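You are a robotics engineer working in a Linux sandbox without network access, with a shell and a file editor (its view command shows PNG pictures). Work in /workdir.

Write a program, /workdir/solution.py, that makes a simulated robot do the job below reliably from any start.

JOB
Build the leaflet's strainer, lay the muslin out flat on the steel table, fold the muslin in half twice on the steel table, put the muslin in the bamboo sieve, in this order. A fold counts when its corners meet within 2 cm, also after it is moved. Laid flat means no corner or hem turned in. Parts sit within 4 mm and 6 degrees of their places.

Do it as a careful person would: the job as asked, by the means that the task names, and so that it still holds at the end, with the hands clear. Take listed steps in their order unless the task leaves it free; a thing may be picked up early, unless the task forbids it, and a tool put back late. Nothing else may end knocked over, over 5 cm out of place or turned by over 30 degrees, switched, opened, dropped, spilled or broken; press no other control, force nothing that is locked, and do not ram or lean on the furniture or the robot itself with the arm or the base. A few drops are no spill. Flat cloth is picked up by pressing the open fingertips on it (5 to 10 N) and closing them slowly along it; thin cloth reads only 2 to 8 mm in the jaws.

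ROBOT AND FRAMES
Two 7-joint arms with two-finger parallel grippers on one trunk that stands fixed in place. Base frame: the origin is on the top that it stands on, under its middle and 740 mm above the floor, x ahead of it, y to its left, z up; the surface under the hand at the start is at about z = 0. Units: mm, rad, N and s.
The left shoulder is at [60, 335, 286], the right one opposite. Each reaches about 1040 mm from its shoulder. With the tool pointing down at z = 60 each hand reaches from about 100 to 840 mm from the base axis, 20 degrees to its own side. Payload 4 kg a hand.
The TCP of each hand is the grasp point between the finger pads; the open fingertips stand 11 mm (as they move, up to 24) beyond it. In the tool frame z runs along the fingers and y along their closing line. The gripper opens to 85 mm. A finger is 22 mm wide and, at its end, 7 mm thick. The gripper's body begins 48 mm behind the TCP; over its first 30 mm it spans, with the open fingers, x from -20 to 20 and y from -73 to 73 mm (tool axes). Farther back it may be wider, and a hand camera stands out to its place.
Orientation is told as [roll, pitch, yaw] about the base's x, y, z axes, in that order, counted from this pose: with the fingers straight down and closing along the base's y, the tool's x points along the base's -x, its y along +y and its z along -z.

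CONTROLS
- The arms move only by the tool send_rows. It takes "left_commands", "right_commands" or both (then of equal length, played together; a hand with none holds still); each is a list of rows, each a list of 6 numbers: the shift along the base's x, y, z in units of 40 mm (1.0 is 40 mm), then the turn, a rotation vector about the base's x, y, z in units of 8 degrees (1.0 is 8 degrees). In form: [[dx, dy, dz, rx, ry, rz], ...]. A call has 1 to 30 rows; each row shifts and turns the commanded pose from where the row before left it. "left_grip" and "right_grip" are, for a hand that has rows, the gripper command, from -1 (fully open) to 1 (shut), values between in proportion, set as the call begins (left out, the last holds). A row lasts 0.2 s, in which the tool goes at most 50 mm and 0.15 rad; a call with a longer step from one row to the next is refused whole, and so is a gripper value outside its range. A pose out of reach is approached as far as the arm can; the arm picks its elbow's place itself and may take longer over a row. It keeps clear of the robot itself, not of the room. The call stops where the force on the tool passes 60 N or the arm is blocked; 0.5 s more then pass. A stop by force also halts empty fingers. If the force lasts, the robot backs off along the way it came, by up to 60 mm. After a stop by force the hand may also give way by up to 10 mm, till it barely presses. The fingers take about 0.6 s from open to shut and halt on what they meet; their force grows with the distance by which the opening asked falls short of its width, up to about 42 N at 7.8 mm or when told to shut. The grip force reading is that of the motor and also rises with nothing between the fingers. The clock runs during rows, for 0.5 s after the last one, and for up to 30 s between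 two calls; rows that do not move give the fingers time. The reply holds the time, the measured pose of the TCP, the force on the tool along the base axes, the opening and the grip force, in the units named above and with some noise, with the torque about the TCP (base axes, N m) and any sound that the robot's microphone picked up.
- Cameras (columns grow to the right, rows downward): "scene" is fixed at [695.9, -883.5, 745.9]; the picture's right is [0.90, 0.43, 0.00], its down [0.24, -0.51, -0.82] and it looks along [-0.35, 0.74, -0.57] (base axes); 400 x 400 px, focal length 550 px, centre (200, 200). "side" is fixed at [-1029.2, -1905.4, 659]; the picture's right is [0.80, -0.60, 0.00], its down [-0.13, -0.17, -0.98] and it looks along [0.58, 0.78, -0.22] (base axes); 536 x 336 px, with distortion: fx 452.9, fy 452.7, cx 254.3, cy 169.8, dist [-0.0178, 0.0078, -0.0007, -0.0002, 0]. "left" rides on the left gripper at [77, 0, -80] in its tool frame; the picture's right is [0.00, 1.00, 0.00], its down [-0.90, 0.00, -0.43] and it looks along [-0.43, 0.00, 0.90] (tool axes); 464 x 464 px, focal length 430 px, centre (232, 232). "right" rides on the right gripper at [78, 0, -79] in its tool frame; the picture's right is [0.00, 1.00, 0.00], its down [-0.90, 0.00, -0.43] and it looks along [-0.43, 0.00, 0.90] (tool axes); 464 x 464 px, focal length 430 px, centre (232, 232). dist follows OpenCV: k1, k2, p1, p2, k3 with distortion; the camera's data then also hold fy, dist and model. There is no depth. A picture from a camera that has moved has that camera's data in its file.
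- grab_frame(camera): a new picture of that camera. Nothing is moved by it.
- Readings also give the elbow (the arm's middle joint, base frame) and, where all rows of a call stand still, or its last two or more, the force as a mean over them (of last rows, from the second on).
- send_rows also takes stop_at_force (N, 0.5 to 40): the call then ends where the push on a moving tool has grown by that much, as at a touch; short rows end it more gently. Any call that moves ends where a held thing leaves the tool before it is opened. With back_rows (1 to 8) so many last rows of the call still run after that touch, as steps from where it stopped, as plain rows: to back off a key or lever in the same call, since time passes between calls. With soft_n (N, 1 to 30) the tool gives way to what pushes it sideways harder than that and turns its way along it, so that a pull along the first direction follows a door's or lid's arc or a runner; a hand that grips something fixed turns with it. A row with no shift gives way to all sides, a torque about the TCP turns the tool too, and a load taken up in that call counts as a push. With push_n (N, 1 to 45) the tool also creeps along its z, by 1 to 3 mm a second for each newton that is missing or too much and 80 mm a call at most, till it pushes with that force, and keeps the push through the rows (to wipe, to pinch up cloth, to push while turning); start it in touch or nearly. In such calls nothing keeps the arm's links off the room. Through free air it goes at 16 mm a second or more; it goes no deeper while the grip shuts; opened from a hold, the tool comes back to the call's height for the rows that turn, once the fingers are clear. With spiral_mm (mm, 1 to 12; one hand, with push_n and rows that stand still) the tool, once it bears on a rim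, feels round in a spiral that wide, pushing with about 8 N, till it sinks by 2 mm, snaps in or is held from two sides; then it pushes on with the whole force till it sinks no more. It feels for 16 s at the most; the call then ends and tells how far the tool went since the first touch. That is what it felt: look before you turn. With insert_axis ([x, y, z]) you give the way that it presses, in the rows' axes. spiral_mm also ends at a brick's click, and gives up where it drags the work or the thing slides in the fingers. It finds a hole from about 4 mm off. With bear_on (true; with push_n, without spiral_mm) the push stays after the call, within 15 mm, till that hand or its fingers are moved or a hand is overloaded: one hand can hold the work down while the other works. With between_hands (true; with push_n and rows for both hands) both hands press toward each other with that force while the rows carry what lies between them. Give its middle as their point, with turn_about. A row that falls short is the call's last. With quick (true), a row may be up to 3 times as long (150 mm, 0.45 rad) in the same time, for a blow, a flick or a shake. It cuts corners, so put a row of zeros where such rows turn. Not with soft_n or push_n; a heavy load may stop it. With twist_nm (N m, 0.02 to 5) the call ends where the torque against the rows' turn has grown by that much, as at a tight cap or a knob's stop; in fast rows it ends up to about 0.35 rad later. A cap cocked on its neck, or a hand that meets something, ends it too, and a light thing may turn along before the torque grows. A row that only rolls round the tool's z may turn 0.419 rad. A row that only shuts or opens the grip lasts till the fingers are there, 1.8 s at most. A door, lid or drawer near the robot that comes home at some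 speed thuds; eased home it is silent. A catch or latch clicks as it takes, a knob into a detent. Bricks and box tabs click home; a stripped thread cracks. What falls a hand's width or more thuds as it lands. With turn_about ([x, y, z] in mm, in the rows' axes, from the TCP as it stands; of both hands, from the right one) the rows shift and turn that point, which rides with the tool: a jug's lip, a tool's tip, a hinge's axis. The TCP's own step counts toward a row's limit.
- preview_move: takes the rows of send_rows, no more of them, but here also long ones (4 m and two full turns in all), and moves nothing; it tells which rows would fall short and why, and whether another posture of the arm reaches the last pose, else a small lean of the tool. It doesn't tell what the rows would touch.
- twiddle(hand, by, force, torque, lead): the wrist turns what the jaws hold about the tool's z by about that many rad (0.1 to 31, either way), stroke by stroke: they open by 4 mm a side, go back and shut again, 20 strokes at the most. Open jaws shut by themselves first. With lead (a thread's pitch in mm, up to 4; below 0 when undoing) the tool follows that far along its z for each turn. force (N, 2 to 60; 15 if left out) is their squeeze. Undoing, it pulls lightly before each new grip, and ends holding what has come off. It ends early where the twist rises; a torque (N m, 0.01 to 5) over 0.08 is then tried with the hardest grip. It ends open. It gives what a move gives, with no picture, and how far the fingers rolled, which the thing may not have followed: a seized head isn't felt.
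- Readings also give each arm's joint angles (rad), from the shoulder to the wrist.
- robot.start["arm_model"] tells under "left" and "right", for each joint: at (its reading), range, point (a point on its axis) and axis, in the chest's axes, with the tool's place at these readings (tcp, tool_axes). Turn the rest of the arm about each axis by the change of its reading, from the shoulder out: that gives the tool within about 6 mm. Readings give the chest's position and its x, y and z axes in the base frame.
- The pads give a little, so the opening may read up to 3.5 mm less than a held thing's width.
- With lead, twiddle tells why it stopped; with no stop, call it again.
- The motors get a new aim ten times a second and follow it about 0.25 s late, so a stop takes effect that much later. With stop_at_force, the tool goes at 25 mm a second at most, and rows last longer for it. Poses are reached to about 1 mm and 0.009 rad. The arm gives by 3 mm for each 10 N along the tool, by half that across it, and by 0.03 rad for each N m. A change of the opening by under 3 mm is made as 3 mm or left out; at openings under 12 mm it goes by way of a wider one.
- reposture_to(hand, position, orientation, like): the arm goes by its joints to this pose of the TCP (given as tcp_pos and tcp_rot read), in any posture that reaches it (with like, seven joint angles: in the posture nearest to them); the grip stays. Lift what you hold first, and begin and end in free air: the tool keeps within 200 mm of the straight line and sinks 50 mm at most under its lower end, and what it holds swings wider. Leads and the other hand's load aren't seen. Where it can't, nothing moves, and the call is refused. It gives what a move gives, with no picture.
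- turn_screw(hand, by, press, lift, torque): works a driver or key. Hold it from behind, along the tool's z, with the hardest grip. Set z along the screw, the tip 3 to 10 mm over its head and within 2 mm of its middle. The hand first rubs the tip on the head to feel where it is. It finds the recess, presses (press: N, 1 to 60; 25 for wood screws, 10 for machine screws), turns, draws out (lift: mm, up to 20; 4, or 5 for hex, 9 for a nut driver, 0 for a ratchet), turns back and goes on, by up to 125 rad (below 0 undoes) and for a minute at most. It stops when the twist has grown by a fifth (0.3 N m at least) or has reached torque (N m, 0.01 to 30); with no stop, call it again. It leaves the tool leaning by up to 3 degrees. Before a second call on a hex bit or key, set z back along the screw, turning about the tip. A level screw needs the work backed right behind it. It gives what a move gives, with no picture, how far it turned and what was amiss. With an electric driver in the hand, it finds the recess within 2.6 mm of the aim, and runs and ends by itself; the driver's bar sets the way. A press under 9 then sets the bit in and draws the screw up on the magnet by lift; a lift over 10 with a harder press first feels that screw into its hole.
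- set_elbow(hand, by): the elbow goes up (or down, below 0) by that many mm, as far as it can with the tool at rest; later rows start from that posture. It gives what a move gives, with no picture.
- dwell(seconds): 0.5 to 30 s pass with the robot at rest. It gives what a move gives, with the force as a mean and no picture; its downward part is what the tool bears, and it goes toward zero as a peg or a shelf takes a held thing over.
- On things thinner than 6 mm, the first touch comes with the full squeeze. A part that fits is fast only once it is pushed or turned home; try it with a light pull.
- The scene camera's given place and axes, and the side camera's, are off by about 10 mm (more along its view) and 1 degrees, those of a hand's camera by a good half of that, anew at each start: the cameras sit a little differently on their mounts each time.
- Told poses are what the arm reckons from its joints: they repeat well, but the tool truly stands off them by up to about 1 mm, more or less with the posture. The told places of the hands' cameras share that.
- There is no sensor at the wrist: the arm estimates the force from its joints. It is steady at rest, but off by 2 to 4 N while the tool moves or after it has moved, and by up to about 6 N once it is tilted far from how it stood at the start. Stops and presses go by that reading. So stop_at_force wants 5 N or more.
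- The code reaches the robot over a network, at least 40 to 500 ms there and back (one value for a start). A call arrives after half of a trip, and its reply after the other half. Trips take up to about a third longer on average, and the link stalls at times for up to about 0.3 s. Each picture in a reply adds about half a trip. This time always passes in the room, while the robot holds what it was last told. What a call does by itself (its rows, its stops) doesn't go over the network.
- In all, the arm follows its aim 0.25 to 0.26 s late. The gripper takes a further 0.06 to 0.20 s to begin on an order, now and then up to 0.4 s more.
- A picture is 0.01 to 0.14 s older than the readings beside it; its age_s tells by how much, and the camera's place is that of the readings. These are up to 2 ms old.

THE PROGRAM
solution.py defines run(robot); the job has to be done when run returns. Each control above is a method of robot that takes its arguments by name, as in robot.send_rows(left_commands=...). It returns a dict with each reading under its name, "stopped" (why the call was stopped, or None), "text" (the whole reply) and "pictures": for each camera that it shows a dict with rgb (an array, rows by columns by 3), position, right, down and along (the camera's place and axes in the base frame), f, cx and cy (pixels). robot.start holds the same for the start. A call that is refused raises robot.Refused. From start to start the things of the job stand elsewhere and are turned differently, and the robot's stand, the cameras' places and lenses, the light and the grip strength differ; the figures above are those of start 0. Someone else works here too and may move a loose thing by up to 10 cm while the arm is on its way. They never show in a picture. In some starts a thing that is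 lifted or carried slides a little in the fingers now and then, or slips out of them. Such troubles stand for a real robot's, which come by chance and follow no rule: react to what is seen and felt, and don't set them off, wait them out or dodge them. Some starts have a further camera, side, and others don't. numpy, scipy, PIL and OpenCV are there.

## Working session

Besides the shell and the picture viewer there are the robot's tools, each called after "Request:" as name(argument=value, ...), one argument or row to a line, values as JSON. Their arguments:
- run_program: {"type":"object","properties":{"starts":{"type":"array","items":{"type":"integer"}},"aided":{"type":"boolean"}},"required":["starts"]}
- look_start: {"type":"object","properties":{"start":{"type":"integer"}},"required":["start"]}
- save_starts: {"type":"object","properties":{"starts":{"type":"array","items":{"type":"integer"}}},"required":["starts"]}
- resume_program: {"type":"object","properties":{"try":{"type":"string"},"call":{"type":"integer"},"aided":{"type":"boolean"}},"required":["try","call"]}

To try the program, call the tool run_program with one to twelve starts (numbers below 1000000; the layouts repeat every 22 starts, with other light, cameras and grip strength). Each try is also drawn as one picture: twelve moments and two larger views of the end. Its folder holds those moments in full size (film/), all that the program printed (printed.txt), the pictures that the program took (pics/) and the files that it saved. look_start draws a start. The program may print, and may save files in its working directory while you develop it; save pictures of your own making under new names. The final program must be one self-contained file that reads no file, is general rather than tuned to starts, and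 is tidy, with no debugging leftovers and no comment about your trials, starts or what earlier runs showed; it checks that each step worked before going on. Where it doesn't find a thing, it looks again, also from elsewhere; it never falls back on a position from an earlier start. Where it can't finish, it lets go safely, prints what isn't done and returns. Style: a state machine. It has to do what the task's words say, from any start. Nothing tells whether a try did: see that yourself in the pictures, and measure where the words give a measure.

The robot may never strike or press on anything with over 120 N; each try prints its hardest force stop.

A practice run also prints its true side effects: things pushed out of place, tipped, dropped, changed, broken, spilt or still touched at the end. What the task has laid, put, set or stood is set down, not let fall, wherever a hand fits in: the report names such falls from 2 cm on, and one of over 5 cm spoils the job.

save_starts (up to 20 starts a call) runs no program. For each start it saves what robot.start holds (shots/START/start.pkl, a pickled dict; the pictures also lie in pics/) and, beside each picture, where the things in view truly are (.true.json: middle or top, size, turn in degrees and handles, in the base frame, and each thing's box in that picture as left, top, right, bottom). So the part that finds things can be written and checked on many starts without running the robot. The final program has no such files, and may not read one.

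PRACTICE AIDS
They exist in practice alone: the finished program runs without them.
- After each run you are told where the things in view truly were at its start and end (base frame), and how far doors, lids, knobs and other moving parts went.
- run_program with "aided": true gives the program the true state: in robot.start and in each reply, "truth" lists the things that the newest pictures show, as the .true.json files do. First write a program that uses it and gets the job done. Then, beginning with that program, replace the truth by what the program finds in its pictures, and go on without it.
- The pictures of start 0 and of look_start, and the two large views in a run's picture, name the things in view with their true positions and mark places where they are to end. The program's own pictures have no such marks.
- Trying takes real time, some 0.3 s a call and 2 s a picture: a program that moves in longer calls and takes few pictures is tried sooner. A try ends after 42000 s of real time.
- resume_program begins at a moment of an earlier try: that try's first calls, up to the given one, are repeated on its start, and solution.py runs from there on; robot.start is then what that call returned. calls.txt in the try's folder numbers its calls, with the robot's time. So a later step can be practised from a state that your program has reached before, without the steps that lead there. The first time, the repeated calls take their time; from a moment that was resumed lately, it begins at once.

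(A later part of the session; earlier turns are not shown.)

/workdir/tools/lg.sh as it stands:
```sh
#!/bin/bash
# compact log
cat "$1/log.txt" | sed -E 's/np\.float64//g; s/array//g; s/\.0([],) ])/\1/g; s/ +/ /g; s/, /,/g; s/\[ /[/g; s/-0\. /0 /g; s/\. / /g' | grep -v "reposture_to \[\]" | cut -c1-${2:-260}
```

```bash
cd /workdir; tools/lg.sh runs/041_start34 230 | grep -v 'STATE\|pan' | sed -E "s/\{'(left|right)': \(\[.*//"
```

```text
[7 t399 r10] LOOK 4 0.96 [307.5 308.2 310.6 311.1] [4.8 11.7 2.2 1 ] [360.2 114.2] [([[373,335,3],[570,100,8],[344,-106,6],[140,125,1]],11,0.97,[306,307,308,314,431,442])]
[7 t399 r11] SHIFT right [250.7 185 24 360 0 0 ] [320 140] 0.0
[18 t427 r61] LOOK 2 0.97 [309.7 310.4 314.6 307.3] [9.3 1.1 1.6 4.6] [324 139.8] [([[337,360,2],[534,125,9],[308,-81,6],[102,151,1]],11,0.98,[306,307,310,314,433,442])]
[18 t427 r63] PAIR 0 [338 358.3] 0 [104 154.3] 0 TURN 
[21 t432 r67] hems {'left': (1.50),'right': (-0.29)}
[21 t432 r67] rel b l0(-9,24,2) r3(-8,28,1)
[24 t438 r94] pinched [2,2]
[30 t450 r170] up [([[551,241,10],[297,354,1],[130,113,1],[399,-16,25]],25,0.96,[278,293,299,299,385,440])]
[30 t450 r170] rel u l0(18,23,10) r3(15,15,25)
[34 t462 r209] stroke None right [497.2 254 25 240 6 0 ] [-0.8 -0.2 3.7 -0.3 -0.3 -0.3] [-0.1 2.4 -0.5] [-1.6 -1.6 20.7]
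[39 t476 r264] stroke None right [358.3 13.3 24 240 0 0 ] [0 0.3 2.3 0 0.1 0 ] [-0.5 0.8 0.6] [0 2 19.6]
[41 t477 r269] stroked [([[553,244,1],[299,353,1],[134,112,1],[413,-33,6]],11,0.97,[276,292,310,314,403,439])]
[41 t477 r269] rel s l0(18,27,1) r3(36,23,6)
[44 t481 r274] LOOK 2 0.96 [311.1 308 308.4 311.9] [0.5 1.9 21.1 2.9] [344.7 177.8] [([[553,244,1],[299,353,1],[134,112,1],[413,-33,6]],11,0.97,[276,292,310,314,403,439])]
[44 t481 r274] PASS 0
[48 t495 r306] stroke None left [263.6 299.1 26.5 151.3 -12 6 ] [0.3 0.8 3.9 -0.2 -0.4 -0.2] [-0.8 -0.8 -0.4] [0.6 -2.4 19.7]
[53 t510 r342] stroke None left [350.8 327 24 242.3 0 0 ] [0.8 -1 3.1 -0.1 0.1 0 ] [-0.2 -0.5 0 ] [-1.6 -2.9 19.2]
[58 t518 r352] LOOK 2 0.97 [312.7 315.4 310.4 307.1] [1.1 4.1 23 1.2] [347.3 184.4] [([[557,251,1],[297,356,1],[138,115,1],[416,-26,6]],11,0.97,[280,289,311,312,400,441])]
[58 t518 r352] PASS 1
[62 t530 r380] stroke None left [307.4 315.2 25 198 -6 0 ] [-0.4 0.4 1.2 -0.4 0.2 -0.2] [0 -2.2 -1.3] [-1.7 -3.1 20 ]
[66 t535 r388] LOOK 2 0.95 [310.4 305.3 304.7 312.1] [0.8 2.2 18.4 1.6] [346.6 187.4] [([[551,259,1],[296,359,1],[139,122,1],[418,-23,6]],11,0.96,[274,284,312,314,401,434])]
[66 t535 r388] PASS 2
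[70 t550 r419] stroke None left [262.7 310.5 26.9 326.6 12 -12 ] [-0.4 -0.3 2.5 -0.1 0.2 -0.2] [-0.1 0.1 -0.7] [-1.5 -3.2 19.4]
[75 t565 r455] stroke None left [348.2 339.3 24 243.2 0 0 ] [-1.5 -0.5 3.2 0 0.1 0.2] [1.4 -1.1 -1.3] [-2 -2.7 19.1]
[79 t570 r463] LOOK 2 0.96 [313.4 308.8 305.3 309.4] [1 3.3 18.4 0.8] [347.5 189.9] [([[552,263,1],[292,361,1],[141,120,1],[422,-20,6]],11,0.96,[278,284,311,314,403,435])]
[79 t570 r465] PAIR 0 [417.4 -18.7] 0 [554.3 263.3] 0 TURN 
[82 t578 r471] hems {'right': (-0.29),'left': (-2.69)}
[82 t578 r471] rel b r3(-14,23,6) l0(-10,23,1)
[85 t584 r486] pinched [2,1.7]
[91 t596 r544] up [([[321,358,12],[517,162,19],[341,-74,7],[111,138,1]],19,0.96,[277,295,304,313,407,432])]
[91 t596 r544] rel u r3(28,25,1) l0(35,16,12)
[95 t608 r573] stroke None left [167.6 102 24.7 45 0 6 ] [0.4 -0.8 2 0.5 -0.3 0 ] [0.7 0 0.2] [-2.1 -3.6 19.7]
[101 t625 r605] stroke None left [366.2 304.2 24 225 0 0 ] [-1 -1 3 0.1 0.4 -0.1] [1.1 0 0.2] [-1.4 -2.8 19.9]
[103 t626 r609] stroked [([[317,364,7],[517,163,19],[341,-74,7],[110,139,1]],19,0.97,[284,295,306,314,408,439])]
[103 t626 r609] rel s r3(29,25,1) l0(42,17,7)
[106 t630 r613] LOOK 2 0.96 [312.1 311.8 306.3 309.6] [3.2 2.9 22 1.7] [329 145.5] [([[317,364,7],[517,163,19],[341,-74,7],[110,139,1]],19,0.97,[284,295,306,314,408,439])]
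[106 t630 r613] PASS 0
[110 t644 r644] stroke None right [464.7 205.3 24 228.5 0 0 ] [-1 0.6 2.3 0.1 -0.2 -0.2] [-0.9 0.3 -0.8] [-0.1 0.3 20.5]
[115 t657 r676] stroke None left [474.6 109.5 24 138.7 0 0 ] [0.6 0.6 3.3 0.1 0.1 0 ] [0.5 -0.3 -0.6] [1 -0.3 19.3]
[119 t662 r683] LOOK 2 0.97 [312.9 310.3 310.7 307 ] [1.5 8 1.6 3.2] [333.3 146.2] [([[322,364,7],[548,155,15],[343,-73,6],[113,138,1]],15,0.97,[307,308,308,312,436,438])]
[119 t662 r683] FLAT 0
[119 t662 r690] FOLD 0 [(3.02),(1.23),(1.01),(0.91)]
[122 t676 r701] hems {'left': (1.80),'right': (3.90)}
[122 t676 r701] rel b l3(-5,27,1) r2(-6,26,6)
[125 t682 r718] pinched [1.7,1.7]
[129 t687 r753] hems {'left': (-6.29),'right': (-5.39)}
[133 t693 r773] up [([[313,362,7],[540,152,12],[528,137,21],[306,324,16]],21,0.51,[21,40,290,290,309,312])]
[133 t693 r773] rel u l0(34,32,7) l3(1,12,16) r1(27,19,12) r2(7,20,21)
[137 t706 r805] stroke None left [286.9 296 25.7 138.5 -6 6 ] [0.1 0.8 4.7 0 0 0.5] [-0.5 -0.3 -1.5] [-3 -9.8 19.3]
[142 t718 r829] stroke None left [493.6 114.1 24.7 144.5 0 6 ] [0.2 0.3 4.7 0 -0.1 0 ] [0.3 -0.1 -1.5] [-3.7 -5.3 19.5]
[144 t720 r831] stroked [([[363,394,7],[538,139,9],[532,130,15],[358,376,18]],19,0.51,[12,22,298,301,309,314])]
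[144 t720 r831] rel s r1(16,27,9) r2(5,28,15)
```

```bash
cd /workdir; ls; ls src tools tmp; wc -l src/*.py; cat tools/mk.sh
```

```text
log.txt
parts
pics
runs
shots
solution.py
src
start0
tmp
tools
src:
10_geometry.py
20_vision.py
30_outline.py
40_motion.py
50_strainer.py
60_courses.py
65_muslin.py
70_job.py
shim.py

tmp:
30_old.py
40_old.py
60_old.py
60_old2.py
60_old3.py
60_old4.py
dents.pk
e.py
l.txt
o1.txt
o2.txt
q.py
r.py
r_fold.py
r_full.py
s.py
sc0.png
sc12.png
src_038
st.py
t.py
v.png
v2.png

tools:
col.py
corners.py
dents.py
easy.py
fake.py
fo.sh
grip.py
hid.py
lg.sh
lib.py
looks.py
mk.sh
mont.py
moved.py
near.py
pk.py
q.sh
slips.py
sp.py
st.py
strokes.py
sub.py
summ.py
t2.py
t3.py
t_cal.py
t_exam.py
t_insp.py
t_lanes.py
t_plan.py
t_rigid.py
zoom.py
  107 src/10_geometry.py
  317 src/20_vision.py
  129 src/30_outline.py
  339 src/40_motion.py
  304 src/50_strainer.py
  186 src/60_courses.py
  335 src/65_muslin.py
  136 src/70_job.py
   40 src/shim.py
 1893 total
#!/bin/bash
cd /workdir; cat src/[1-7]*.py src/shim.py "$@" > solution.py; python3 -c "import solution"
```

```bash
cd /workdir; cat src/60_courses.py src/65_muslin.py
```

```text
# ---------------------------------------------------------------- courses for the muslin

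HEM = 315            # the muslin's side
LAYING_DRAG = 60     # how far its trailing end is drawn over the table
EDGE_INSET = 9       # how far inside an edge the middle between the open fingertips comes down
END_INSET = 24       # and how far from that edge's ends


@dataclass(frozen=True)
class Stack:
    """How to handle the muslin with so many layers."""
    size: tuple
    opening: float   # of the fingers before a pinch
    lean: float      # that lets one fingertip bear on the cloth and the other on the table
    skim: float      # the height at which a fingertip passes just over it
    flap: float      # how far its edge, once smoothed, lies beyond the place where it was let go
    creep: float     # how far a pinch draws it along


STACKS = (Stack((HEM, HEM), 34, 2, 2.5, 28, 8), Stack((HEM, 156), 37, 3, 4.5, 33, 12), Stack((158, 155), 41, 4, 8, 0, 0))


def widened(poses, span):
    """The two hands' poses, with their fingertips so far apart."""
    way = fingertips(poses["left"]) - fingertips(poses["right"])
    return {hand: p + pose(*SIDE[hand] * unit(way) * (span - length(way)) / 2) for hand, p in poses.items()}


def plan_course(room, stations, limit=np.inf, give=(45, 45, 35), free=(YAW, PITCH, ROLL)):
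    """Leans the hands to suit, at each of these poses of their fingertips. Gives the cost and the hands' poses.

    `give` is the yaw, pitch and roll that cost as much as a pose at the limit. At the first pose, only
    the `free` angles change.
    """
    hands = list(stations[0])
    leans, worst, course = np.zeros((len(hands), 6)), 0.0, []
    for station in stations:
        def poses(leans):
            return {hand: holding(station[hand] + lean) for hand, lean in zip(hands, leans)}

        def cost(leans, before=leans):
            return awkwardness(room, poses(leans)) + ((np.vstack([leans, leans - before])[:, 3:] / give) ** 2).sum() / 3

        changes = [way * change.reshape(-1, 6) for j, change in enumerate(np.eye(leans.size)) for way in (6, -6)
                   if j % 6 in ((YAW, PITCH, ROLL) if course else free)]
        least, improving = cost(leans), True
        while improving and least > 0.02:
            improving = False
            for change in changes:
                while (value := cost(leans + change)) < least - 0.003:
                    least, leans, improving = value, leans + change, True
        course.append(poses(leans))
        on_the_way = zip(*(between(course[-2:][0][hand], course[-1][hand], 4) for hand in hands))
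        worst = max(worst, least, *(awkwardness(room, dict(zip(hands, pair))) for pair in on_the_way))
        if worst > limit:
            return np.inf, None
    return worst, course


# Which hand takes the left end of a line of cloth, and how each is turned to it.
TWO_HANDED = list(itertools.product((HANDS, HANDS[::-1]), itertools.product((90, 270), repeat=2)))


def line(middle, span, splay=0.0):
    """The poses of the left and the right end of a line that lies across this pose, each so far turned outward."""
    return [placed(middle, pose(0, side * span / 2, 0, side * splay)) for side in (1, -1)]


def plan_line(room, lines, limit=3.0, holds=TWO_HANDED, **options):
    """The easiest way to hold a line of cloth by its ends and take it through these places: cost, hold and course.

    Each place is given as the poses of the line's left and right end.
    """
    best = np.inf, None, None
    for hold in holds:
        stations = [{} for _ in lines]
        for ends, hand, yaw in zip(zip(*lines), *hold):
            tips = [placed(end, pose(yaw=yaw)) for end in ends]
            for station, tip in zip(stations, tips):
                station[hand] = tip + unwound(hand, tips[0]) - tips[0]
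        cost, course = plan_course(room, stations, min(limit, best[0]), **options)
        if course:
            best = cost, hold, course
    return best


def edge_pose(left, right):
    """The pose midway between two points that has them to its left and its right."""
    return pose(*(left + right)[:2] / 2, 0, heading(left - right) - 90)


def edge_grip(a, b, stack, insets=(END_INSET, END_INSET)):
    """Where to pinch the edge from a to b: the pose midway between the hands, their span, and their line."""
    left, right = a + insets[0] * unit(b - a), b + insets[1] * unit(a - b)
    middle, span = placed(edge_pose(left, right), pose(EDGE_INSET)), length(left - right)
    return middle, span, line(middle - pose(pitch=stack.lean), span)


def folding(corners, stack):
    """The way of the first two corners over to the other two."""
    a, b, c, d = corners
    start, span, grip = edge_grip(a, b, stack)
    end = placed(edge_pose(d, c), pose(-stack.flap))
    way = pose(*(end - start)[:3], wrap(end[YAW] - start[YAW]))
    run, rest = length(way[:2]), stack.skim + 4
    arc = ((0.04, 0.09 * run, 0), (0.25, 0.29 * run, 0), (0.48, 0.37 * run, 5), (0.7, 0.3 * run, 15),
           (1 - 30 / run, 38 + rest, 25), (1, rest, 25))
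    span = min(span - 1, length(d - c) - 2 * END_INSET)
    return [grip] + [line(start + share * way + pose(z=z, pitch=tilt), span) for share, z, tilt in arc]


def halved(corners):
    """The corners once the first two lie on the other two, beginning with the crease's ends."""
    a, b, c, d = corners
    return np.array([(a + d) / 2, (b + c) / 2, c, d])


def stowing(corners, sieve, turn):
    """The way of the folded muslin's first two corners up and into the sieve, with the rest trailing behind them."""
    a, b, c, d = corners
    start, span, grip = edge_grip(a, b, STACKS[2], (20, 20))
    floor = pose(*sieve[:2], sieve[2] + 4, start[YAW] + wrap(sieve[YAW] + turn - start[YAW]))
    end = 25 - length(a + b - c - d) / 4
    lift = [placed(start, pose(ahead, 0, z)) for ahead, z in ((4, 45), (50, 130), (90, 190))]
    lay = [placed(floor, pose(end + behind, 0, z)) for behind, z in ((148, 225), (148, 150), (70, 95), (20, 42), (0, 8))]
    carry = between(lift[-1], lay[0], 4)[:-1]
    carry[:, 2] = lay[0][2]
    return [grip] + [line(p, span - 3) for p in lift + list(carry) + lay]


def trailing(start, middle, angle, tilt):
    """The way of a line of cloth up till the rest hangs free, and its way down so that the rest trails into a lane."""
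    drop = HEM - 15
    end = placed(pose(*middle, 0, start[YAW] + wrap(angle - start[YAW])), pose(HEM / 2 - 32))
    down = [placed(end, pose(-behind, 0, z, 0, lean * tilt)) for behind, z, lean in
            ((drop + LAYING_DRAG, drop + 30, 0), (0.5 * drop + 45, 0.5 * drop, 0), (40, 28, 1), (0, 6, 1))]
    up = start + pose(z=down[0][2])
    return [up, *between(up, down[0], 1 + int(abs(end[YAW] - start[YAW]) / 35))], down


def lanes_in(room):
    """For each direction of laying, the cost and the best place for the open muslin's middle."""
    middles = Grid((220, -60), (460, 300), 10).points.reshape(-1, 2)
    rim = np.array([p for p in itertools.product(np.linspace(-HEM / 2, HEM / 2, 9), repeat=2) if HEM / 2 in np.abs(p)])
    corners = box_corners([(-HEM / 2, HEM / 2)] * 2)
    lanes = []
    for angle in range(0, 360, 15):
        def laid(points):
            return middles[:, None] + points @ axes_of(pose(yaw=angle))[:2, :2].T

        def free(points, z):
            return room.distances(at_height(laid(points), z).reshape(-1, 3)).reshape(len(middles), -1)

        needs = ((free(rim, 10), 55, 45), (free(corners, 10), 70, 45), (free(rim, 160), 110, 55),
                 (free(rim - [LAYING_DRAG + 30, 0], 10), 25, 65), (room.left_edge - laid(corners)[..., 1], 50, 35),
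                 (length(laid(corners) - SHOULDER["left"][:2]), 230, 90))
        costs = sum((np.maximum(margin - distances.min(axis=1), 0) / scale) ** 2 for distances, margin, scale in needs)
        lanes.append((costs.min(), angle, middles[costs.argmin()]))
    return lanes


def shortfall(outline, stack):
    """By how much each of the outline's sides is too short."""
    return np.maximum(np.tile(stack.size, 2) - outline.sides, 0)


def strokes_for(outline, stack, diagonal):
    """Strokes (end, direction, length) out to each corner that is turned in or too near its neighbour."""
    corners, missing = outline.corners, shortfall(outline, stack)
    for k, dent in enumerate(outline.dents):
        hems = unit(corners[k] - corners[[(k + 1) % 4, k - 1]])
        if diagonal and dent > 12:
            yield corners[k] + 8 * hems.sum(axis=0), unit(hems.sum(axis=0)), min(2 * dent + 50, 150)
        for hem, other, short in zip(hems, hems[::-1], missing[[k, k - 1]]):
            if short > 16 or dent > 12 and not diagonal:
                yield corners[k] - max(14, dent) * other + (15 + short) * hem, hem, min(2 * (dent + short) + 55, 150)


def hem_cost(outline, a, b):
    """Low where the outline between two tips looks like a whole hem between two corners."""
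    span = length(b.place - a.place)
    bulge = (outline.stretch(a, b) - a.place) @ -across(unit(b.place - a.place))
    return (max(HEM - 10 - span, 4 * (span - HEM - 5), 0) / 100 + bulge.max() / 30 - bulge.min() / 100
            + sum(max(tip.angle - 92, (tip.angle - 92) / 6) for tip in (a, b)) / 40)


# ---------------------------------------------------------------- the muslin

SIEVE_WALLS = Shape("sieve", tuple(box for wall in ((99, 108), (-108, -99))
                                  for box in ((wall, (-108, 108), (0, 42)), ((-108, 108), wall, (0, 42)))), 90)


class OutOfReach(Setback):
    """The muslin lies where the hands cannot work on it."""


class Muslin:
    """Spreads, folds and carries the muslin with both hands."""

    def __init__(self, arms, room):
        self.arms, self.room = arms, room
        self.lanes = lanes_in(room)
        self.place, self.outline = min(self.lanes)[2], None
        self.folds, self.fold_way = 0, None
        self.lays, self.turned, self.shifts, self.misses = 0, False, 0, 0
        self.flaws = []                       # how rumpled it was before each smoothing since it was last put down
        self.tried_tips, self.doubt = [], 0.0

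    # ---- looking

    def glance(self, place):
        """A view from each hand, looking back towards the robot, where the steel mirrors least."""
        return self.arms.look_from({
            hand: self.arms.viewpoint(hand, at_height(place + [-15, 50 * SIDE[hand]], 0), 560,
                                      [180 + 35 * SIDE[hand]], (20, 28)) for hand in HANDS})

    def look(self):
        """Finds the outline, and looks from elsewhere for as long as that shows more of it."""
        views, place, unseen = [], self.place, np.inf
        for elsewhere in ((330, -60), (330, 260), (200, 60), None):
            views += self.glance(np.clip(place, (230, -90), (420, 170)))
            self.outline, place = find_cloth(views, self.room), elsewhere
            if self.outline is not None:
                if not 12 <= len(self.outline.hidden) < unseen - 8:
                    break
                place, unseen = self.outline.hidden.mean(axis=0), len(self.outline.hidden)
        if self.outline is None:
            raise Setback("the muslin is not in view on the table")
        self.place = self.outline.middle
        note('LOOK', len(views), round(self.outline.area / HEM ** 2, 2), self.outline.sides, self.outline.dents, self.place, true('muslin'))

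    def hems(self, poses, outward, expected):
        """How far beyond the expected distance from each hand's fingertips in these poses its camera sees the cloth end."""
        found = {}
        for hand, p in poses.items():
            view, inward = self.arms.look(hand), unit(fingertips(poses[OTHER[hand]]) - fingertips(p))
            for aside in (0, 15, 30, 45):
                beyond = hem_beyond(view, fingertips(p) + expected * outward + aside * inward, outward, 21)
                if beyond is not None:
                    found.setdefault(hand, beyond)
        note('hems', found)
        return found

    @property
    def stack(self):
        return STACKS[self.folds]

    @property
    def cover(self):
        """The area that it covers, as a share of what it should."""
        return self.outline.area / np.prod(self.stack.size)

    @property
    def flaw(self):
        return np.maximum([*self.outline.dents - 8, *shortfall(self.outline, self.stack) - 10], 0).sum()

    def is_in_shape(self):
        """Whether it lacks no more than smoothing."""
        if self.cover < (0.74 if self.turned and self.lays > 1 else 0.85):
            return False
        return (self.outline.sides < np.tile(self.stack.size, 2) * 1.03 + 9).all()

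    def is_neat(self):
        """Whether no corner or hem is turned in. A corner that only curls up looks a little blunt however often it is stroked."""
        allowance = 4 * (len(self.flaws) > 1)
        return (self.cover > 0.92 and self.outline.dents.max() <= 12 + allowance
                and shortfall(self.outline, self.stack).max() <= 16 + allowance)

    def yields_to_smoothing(self):
        least = 3 if self.turned or self.folds else 1
        return len(self.flaws) < least or len(self.flaws) < 5 and self.flaw < self.flaws[-1] - 6

    def lies_in(self, sieve):
        """Whether the sieve's floor is covered with cloth, and its rim is bare."""
        self.arms.park("left")
        view = self.arms.look_at("right", sieve.pose[:3], 370, [270], [0])
        points = Grid((-104, -104), (105, 105), 2.0).points
        out = np.abs(points).max(axis=-1)
        cloth = pale(*view.tint) & view.clear
        floor, rim = (sample(cloth, view.project(to_base(sieve.pose, at_height(points, z)))) for z in (8, 42))
        note('END', floor[out < 60].mean(), rim[out > 101].mean(), true('muslin'))
        return floor[out < 60].mean() > 0.5 and rim[out > 101].mean() < 0.06

    # ---- handling

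    def follow(self, course, step=30, **options):
        self.arms.move({hand: [poses[hand] for poses in course] for hand in course[0]}, step=step, **options)

    def carry(self, course, first, last, step):
        """Follows part of a course. If a hand has lost the cloth, takes it back to where the course began."""
        arms = self.arms
        try:
            self.follow(course[first:last], step)
            if min(map(arms.opening, HANDS)) < 0.4:
                raise Slipped("the muslin is not between the fingers")
        except Setback:
            reached = np.argmin([length(poses["left"] - arms.pose("left")) for poses in course[:last]])
            back = course[reached:0:-1] + [{hand: p + pose(z=self.stack.skim + 2) for hand, p in course[0].items()}]
            self.follow(back, step, despite_slips=True)
            self.let_go()
            self.misses, self.flaws = self.misses + 1, []
            raise

    def hover(self, poses, opening):
        self.arms.travel({hand: p + pose(z=85) for hand, p in poses.items()}, opening)

    def pinch(self, poses, gathered=None):
        """Presses the open fingertips on the cloth, gathers it between the hands if asked to, and closes them along it."""
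        arms = self.arms
        arms.move({hand: p + pose(z=6) for hand, p in poses.items()}, step=20, rest=2)
        arms.shift(HANDS, (0, 0, 0), rest=7, push_n=9)
        if gathered and length(gathered["left"] - poses["left"]) > 3:
            arms.move({hand: arms.pose(hand) + gathered[hand] - poses[hand] for hand in HANDS}, step=8, push_n=9)
        arms.grip(HANDS, 0, push_n=9)
        note('pinched', [arms.opening(h) for h in HANDS])

    def take_edge(self, course, inward):
        """Pinches the edge at which a course begins, after a close look at it, and lifts it a little."""
        self.hover(course[0], self.stack.opening)
        hems = self.hems(course[0], -inward, EDGE_INSET)
        if len(hems) < 2 and not self.misses:
            self.misses += 1
            raise Setback("the muslin's edge is not where it was")
        course[0] = {hand: p - pose(*inward * hems.get(hand, 0)) for hand, p in course[0].items()}
        rel('b', course[0], inward)
        self.pinch(course[0])
        self.carry(course, 1, 2, 30)

    def let_go(self, opening=PINCH_OPENING):
        self.arms.grip(HANDS, opening)
        self.arms.shift(HANDS, (0, 0, 70), step=18, rest=0)

    def put_down(self, opening):
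        self.let_go(opening)
        self.misses, self.flaws = 0, []

    def shift(self):
        """Draws it over the table, by its leading edge, to a lane that suits the way it lies."""
        yaw = heading(self.outline.box[1] - self.outline.box[0])
        goal = min(lane for lane in self.lanes if abs(wrap(lane[1] - yaw, 90)) <= 8)[2]
        if length(goal - self.place) < 35:
            goal = goal + 55 * direction(270 + 135 * self.shifts)
        self.shifts += 1
        way, rim = unit(goal - self.place), self.outline.points
        point = rim[(unit(rim - self.place) @ way).argmax()] - 30 * way
        plans = [plan_course(self.room, [{hand: unwound(hand, pose(*point, 0, yaw)) + pose(*by)} for by in ((0, 0), goal - self.place)])
                 for hand in HANDS for yaw in range(0, 360, 60)]
        (hand, press), = min(plans, key=lambda plan: plan[0])[1][0].items()
        note('SHIFT', hand, press, goal, min(p[0] for p in plans))
        self.arms.drag(hand, press + pose(z=self.stack.skim), goal - self.place)
        self.place = goal

    # ---- smoothing

    def plan_stroke(self, end, outward, run):
        best, plan = 2.0, None
        for back, hands, turn, yaw in itertools.product((140, 180), (HANDS, HANDS[::-1]), (90, 270, 0, 180), (180, 120, 240)):
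            (stroker, holder), extra = hands, 0.4 * (turn % 180 == 0)
            hold = unwound(holder, pose(*end - min(run + back, HEM) * outward, 0, yaw))
            first = unwound(stroker, pose(*end - run * outward, 0, heading(outward) + turn))
            if extra < best:
                cost, course = plan_course(self.room, [{holder: hold, stroker: first + pose(*ahead * outward)} for ahead in (0, run)],
                                           best - extra, give=(45, 25, 35))
                if course:
                    best, plan = cost + extra - 0.05, (stroker, holder, course)
        return plan

    def stroke(self, end, outward, run):
        """Holds the cloth down with one hand and brushes outward just over it with the other. Tells whether they could reach."""
        arms, plan = self.arms, self.plan_stroke(end, outward, run)
        if plan is None:
            note('UNREACHED', end, outward)
            return False
        stroker, holder, (first, last) = plan
        arms.travel({hand: p + pose(z=60) for hand, p in first.items()}, 0)
        arms.move({hand: p + pose(z=self.stack.skim) for hand, p in first.items()}, step=20)
        arms.shift([holder], (0, 0, 0), rest=3, push_n=20, bear_on=True)
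        arms.move({stroker: last[stroker] + pose(z=self.stack.skim)}, step=5, stop_at_force=9)
        note('stroke', arms.readings['stopped'], stroker, first[stroker], arms.pose(stroker) - last[stroker], arms.force(stroker), arms.force(holder))
        arms.shift(HANDS, (0, 0, 60), step=30)
        return True

    def smooth(self):
        """Strokes out what is turned in, by turns along the hems and along the diagonals."""
        note('PASS', len(self.flaws))
        reached = [self.stroke(*stroke) for stroke in strokes_for(self.outline, self.stack, len(self.flaws) % 2)]
        if reached and not any(reached):
            raise OutOfReach("a corner of the muslin is out of reach")
        self.flaws.append(self.flaw)

    def uncurl(self, poses, way, flap):
        """Strokes out the curls that the fingers have left in an edge."""
        for hand, p in poses.items():
            outward = unit(fingertips(p) - fingertips(poses[OTHER[hand]]))
            self.stroke(fingertips(p) + (flap + 15) * way + 10 * outward, way, flap + 50)
        snap(self.arms, 'stroked', poses, way)

    # ---- laying out

    def plan_laying(self, lifting, start, span, splay, tilt, free):
        """The easiest way on from the first lines of a lift to laying the muslin out in a lane: up, down, and its middle then."""
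        holds = [hold for hold in TWO_HANDED if plan_line(self.room, lifting[:1], 1.5, [hold], free=free)[2]]
        best, plan = min(self.lanes)[0] + 2, None
        for extra, angle, middle in sorted((cost + abs(wrap(angle - start[YAW])) / 300, angle, middle)
                                           for cost, angle, middle in self.lanes):
            if extra + 0.25 > best:
                break
            up, down = trailing(start, middle, angle, tilt)
            lines = lifting + [line(p, span, splay) for p in up + down] + [line(down[-1], HEM - 30, splay)]
            cost, _, course = plan_line(self.room, lines, min(1.5, best - extra), holds, free=free)
            if course:
                best, plan = cost + extra, (course[:-1 - len(down)], course[-1 - len(down):-1], middle)
        return plan

    def plan_spreading(self, a, b, flipped):
        """Plans lifting the muslin by two tips, and laying it out with the same or the other face up."""
        inset = 16 + 5 * (self.misses % 3)
        tips = [pose(*tip.place - inset * tip.outward, 0, heading(tip.outward)) for tip in ((a, b) if flipped else (b, a))]
        start, splay, way = edge_pose(*tips), 135 if flipped else 45, (tips[0] - tips[1])[:2]
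        for tip, side in zip(tips, (1, -1)):
            tip[YAW] = start[YAW] + side * splay + wrap(tip[YAW] - start[YAW] - side * splay)
        span = min(length(way), HEM - 50)
        gathered = [tip - pose(*side * unit(way) * (length(way) - span) / 2) for tip, side in zip(tips, (1, -1))]
        return self.plan_laying([tips, gathered, [tip + pose(z=60) for tip in gathered]], start, span, splay, 0, (YAW, PITCH))

    def spread(self):
        """Lifts the muslin by the two tips likeliest to be the ends of a hem, draws it taut between them and lays it out."""
        arms, outline, flipped = self.arms, self.outline, self.lays % 4 == 0

        def cost(pair):
            tried = sum(length(tip.place - place) < 55 for tip in pair for place in self.tried_tips)
            return hem_cost(outline, *pair) + self.doubt * tried

        for a, b in sorted(itertools.permutations(outline.tips, 2), key=cost)[:10]:
            plan = self.plan_spreading(a, b, flipped) if length(a.place - b.place) > 130 else None
            note('PAIR', cost((a, b)), a.place, a.angle, b.place, b.angle, 'flip', flipped, plan and plan[1][-1])
            if plan:
                break
        else:
            raise OutOfReach("no two tips of the muslin are within reach")
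        up, down, middle = plan
        self.tried_tips, self.doubt = [a.place, b.place], 0.3 * self.misses
        self.hover(up[0], PINCH_OPENING)
        self.pinch(up[0], up[1])
        self.carry(up[1:], 1, 2, 30)
        self.follow(up[3:], 40, despite_slips=True)
        self.follow([widened(up[-1], HEM - 28)], 3, stop_at_force=7, despite_slips=True)
        span = length(fingertips(arms.pose("left")) - fingertips(arms.pose("right"))) - 8
        note('stretch', 0, span + 8, [arms.opening(h) for h in HANDS])
        down = [widened(poses, span) for poses in down]
        self.follow(down, despite_slips=True)
        self.put_down(PINCH_OPENING)
        self.place, self.lays, self.turned = middle, self.lays + 1, flipped
        self.tried_tips, self.doubt = [fingertips(p) for p in down[-1].values()], 1.5 if span < HEM - 55 else 0.3

    def turn_over(self):
        """Turns the open muslin over by its soundest hem, so that corners tucked under it come to lie on top."""
        corners, dents = self.outline.corners, np.maximum(self.outline.dents - 8, 0)
        for ends in sorted(([k, (k + 1) % 4] for k in range(4)), key=lambda ends: dents[ends].max()):
            start, span, grip = edge_grip(*corners[ends], self.stack, END_INSET + np.minimum(2 * dents[ends], 36))
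            plan = self.plan_laying([grip, line(start + pose(z=60), span - 2)], start, span - 2, 0, 20, (PITCH,))
            note('PAIR', 0, corners[ends[0]], 0, corners[ends[1]], 0, 'TURN', plan and plan[1][-1])
            if plan:
                break
        else:
            raise OutOfReach("no hem of the muslin is within reach")
        up, down, middle = plan
        self.take_edge(up, direction(start[YAW]))
        self.follow(up[2:], 40, despite_slips=True)
        self.follow(down, despite_slips=True)
        self.put_down(48)
        self.place, self.lays, self.turned = middle, self.lays + 1, True
        way = unit(np.mean([fingertips(p) for p in down[-1].values()], axis=0) - middle)
        snap(self.arms, 'up', down[-1], way)
        self.uncurl(down[-1], way, self.stack.flap)

    # ---- folding and stowing

    def plan_edge(self, lines, limit=4.0):
        cost, _, course = plan_line(self.room, lines, limit, give=(25, 35, 35), free=(PITCH,))
        return cost, course

    def fold(self):
        """Lays one edge on the opposite one: the edge for which this fold and the next are easiest."""
        options = []
        for k in (1, 3) if self.folds else range(4):
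            corners = np.roll(self.outline.corners, -k, axis=0)
            cost, course = self.plan_edge(folding(corners, self.stack))
            if course and not self.folds:
                cost += min(5, *(self.plan_edge(folding(np.roll(halved(corners), j, axis=0), STACKS[1]))[0] for j in (1, 3)))
            options.append((cost, corners, course))
        _, corners, course = min(options, key=lambda option: option[0])
        note('FOLD', self.folds, [o[0] for o in options])
        if course is None:
            raise OutOfReach("the muslin's corners are out of reach")
        stack, way = self.stack, direction(edge_pose(*corners[:1:-1])[YAW])
        self.take_edge(course, direction(edge_pose(*corners[:2])[YAW]))
        self.carry(course, 2, -1, 18)
        hems = self.hems(course[-1], way, stack.flap - stack.creep)
        down = {hand: p + pose(*way * (hems.get(hand, hems.get(OTHER[hand], 0)) - stack.creep)) for hand, p in course[-1].items()}
        self.follow([down], 10, despite_slips=True)
        self.put_down(48)
        self.folds, self.fold_way, self.place = self.folds + 1, way, halved(corners).mean(axis=0)
        snap(self.arms, 'up', down, way)
        self.uncurl(down, way, stack.flap)

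    def stow(self, sieve):
        """Takes the folded muslin by its last crease and lays it in the sieve."""
        self.room.things = [Thing(SIEVE_WALLS, sieve.pose) if thing is sieve else thing for thing in self.room.things]
        corners = max((np.roll(self.outline.box, k, axis=0) for k in range(4)),
                      key=lambda corners: direction(edge_pose(*corners[:2])[YAW]) @ self.fold_way)
        cost, course = min((self.plan_edge(stowing(corners, sieve.pose, turn)) for turn in range(0, 360, 90)), key=lambda plan: plan[0])
        note('STOW', cost)
        if course is None:
            raise OutOfReach("the folded muslin is out of reach")
        self.take_edge(course, direction(edge_pose(*corners[:2])[YAW]))
        self.carry(course, 2, -4, 25)
        self.follow(course[-4:], 15, despite_slips=True)
        self.put_down(26)
```

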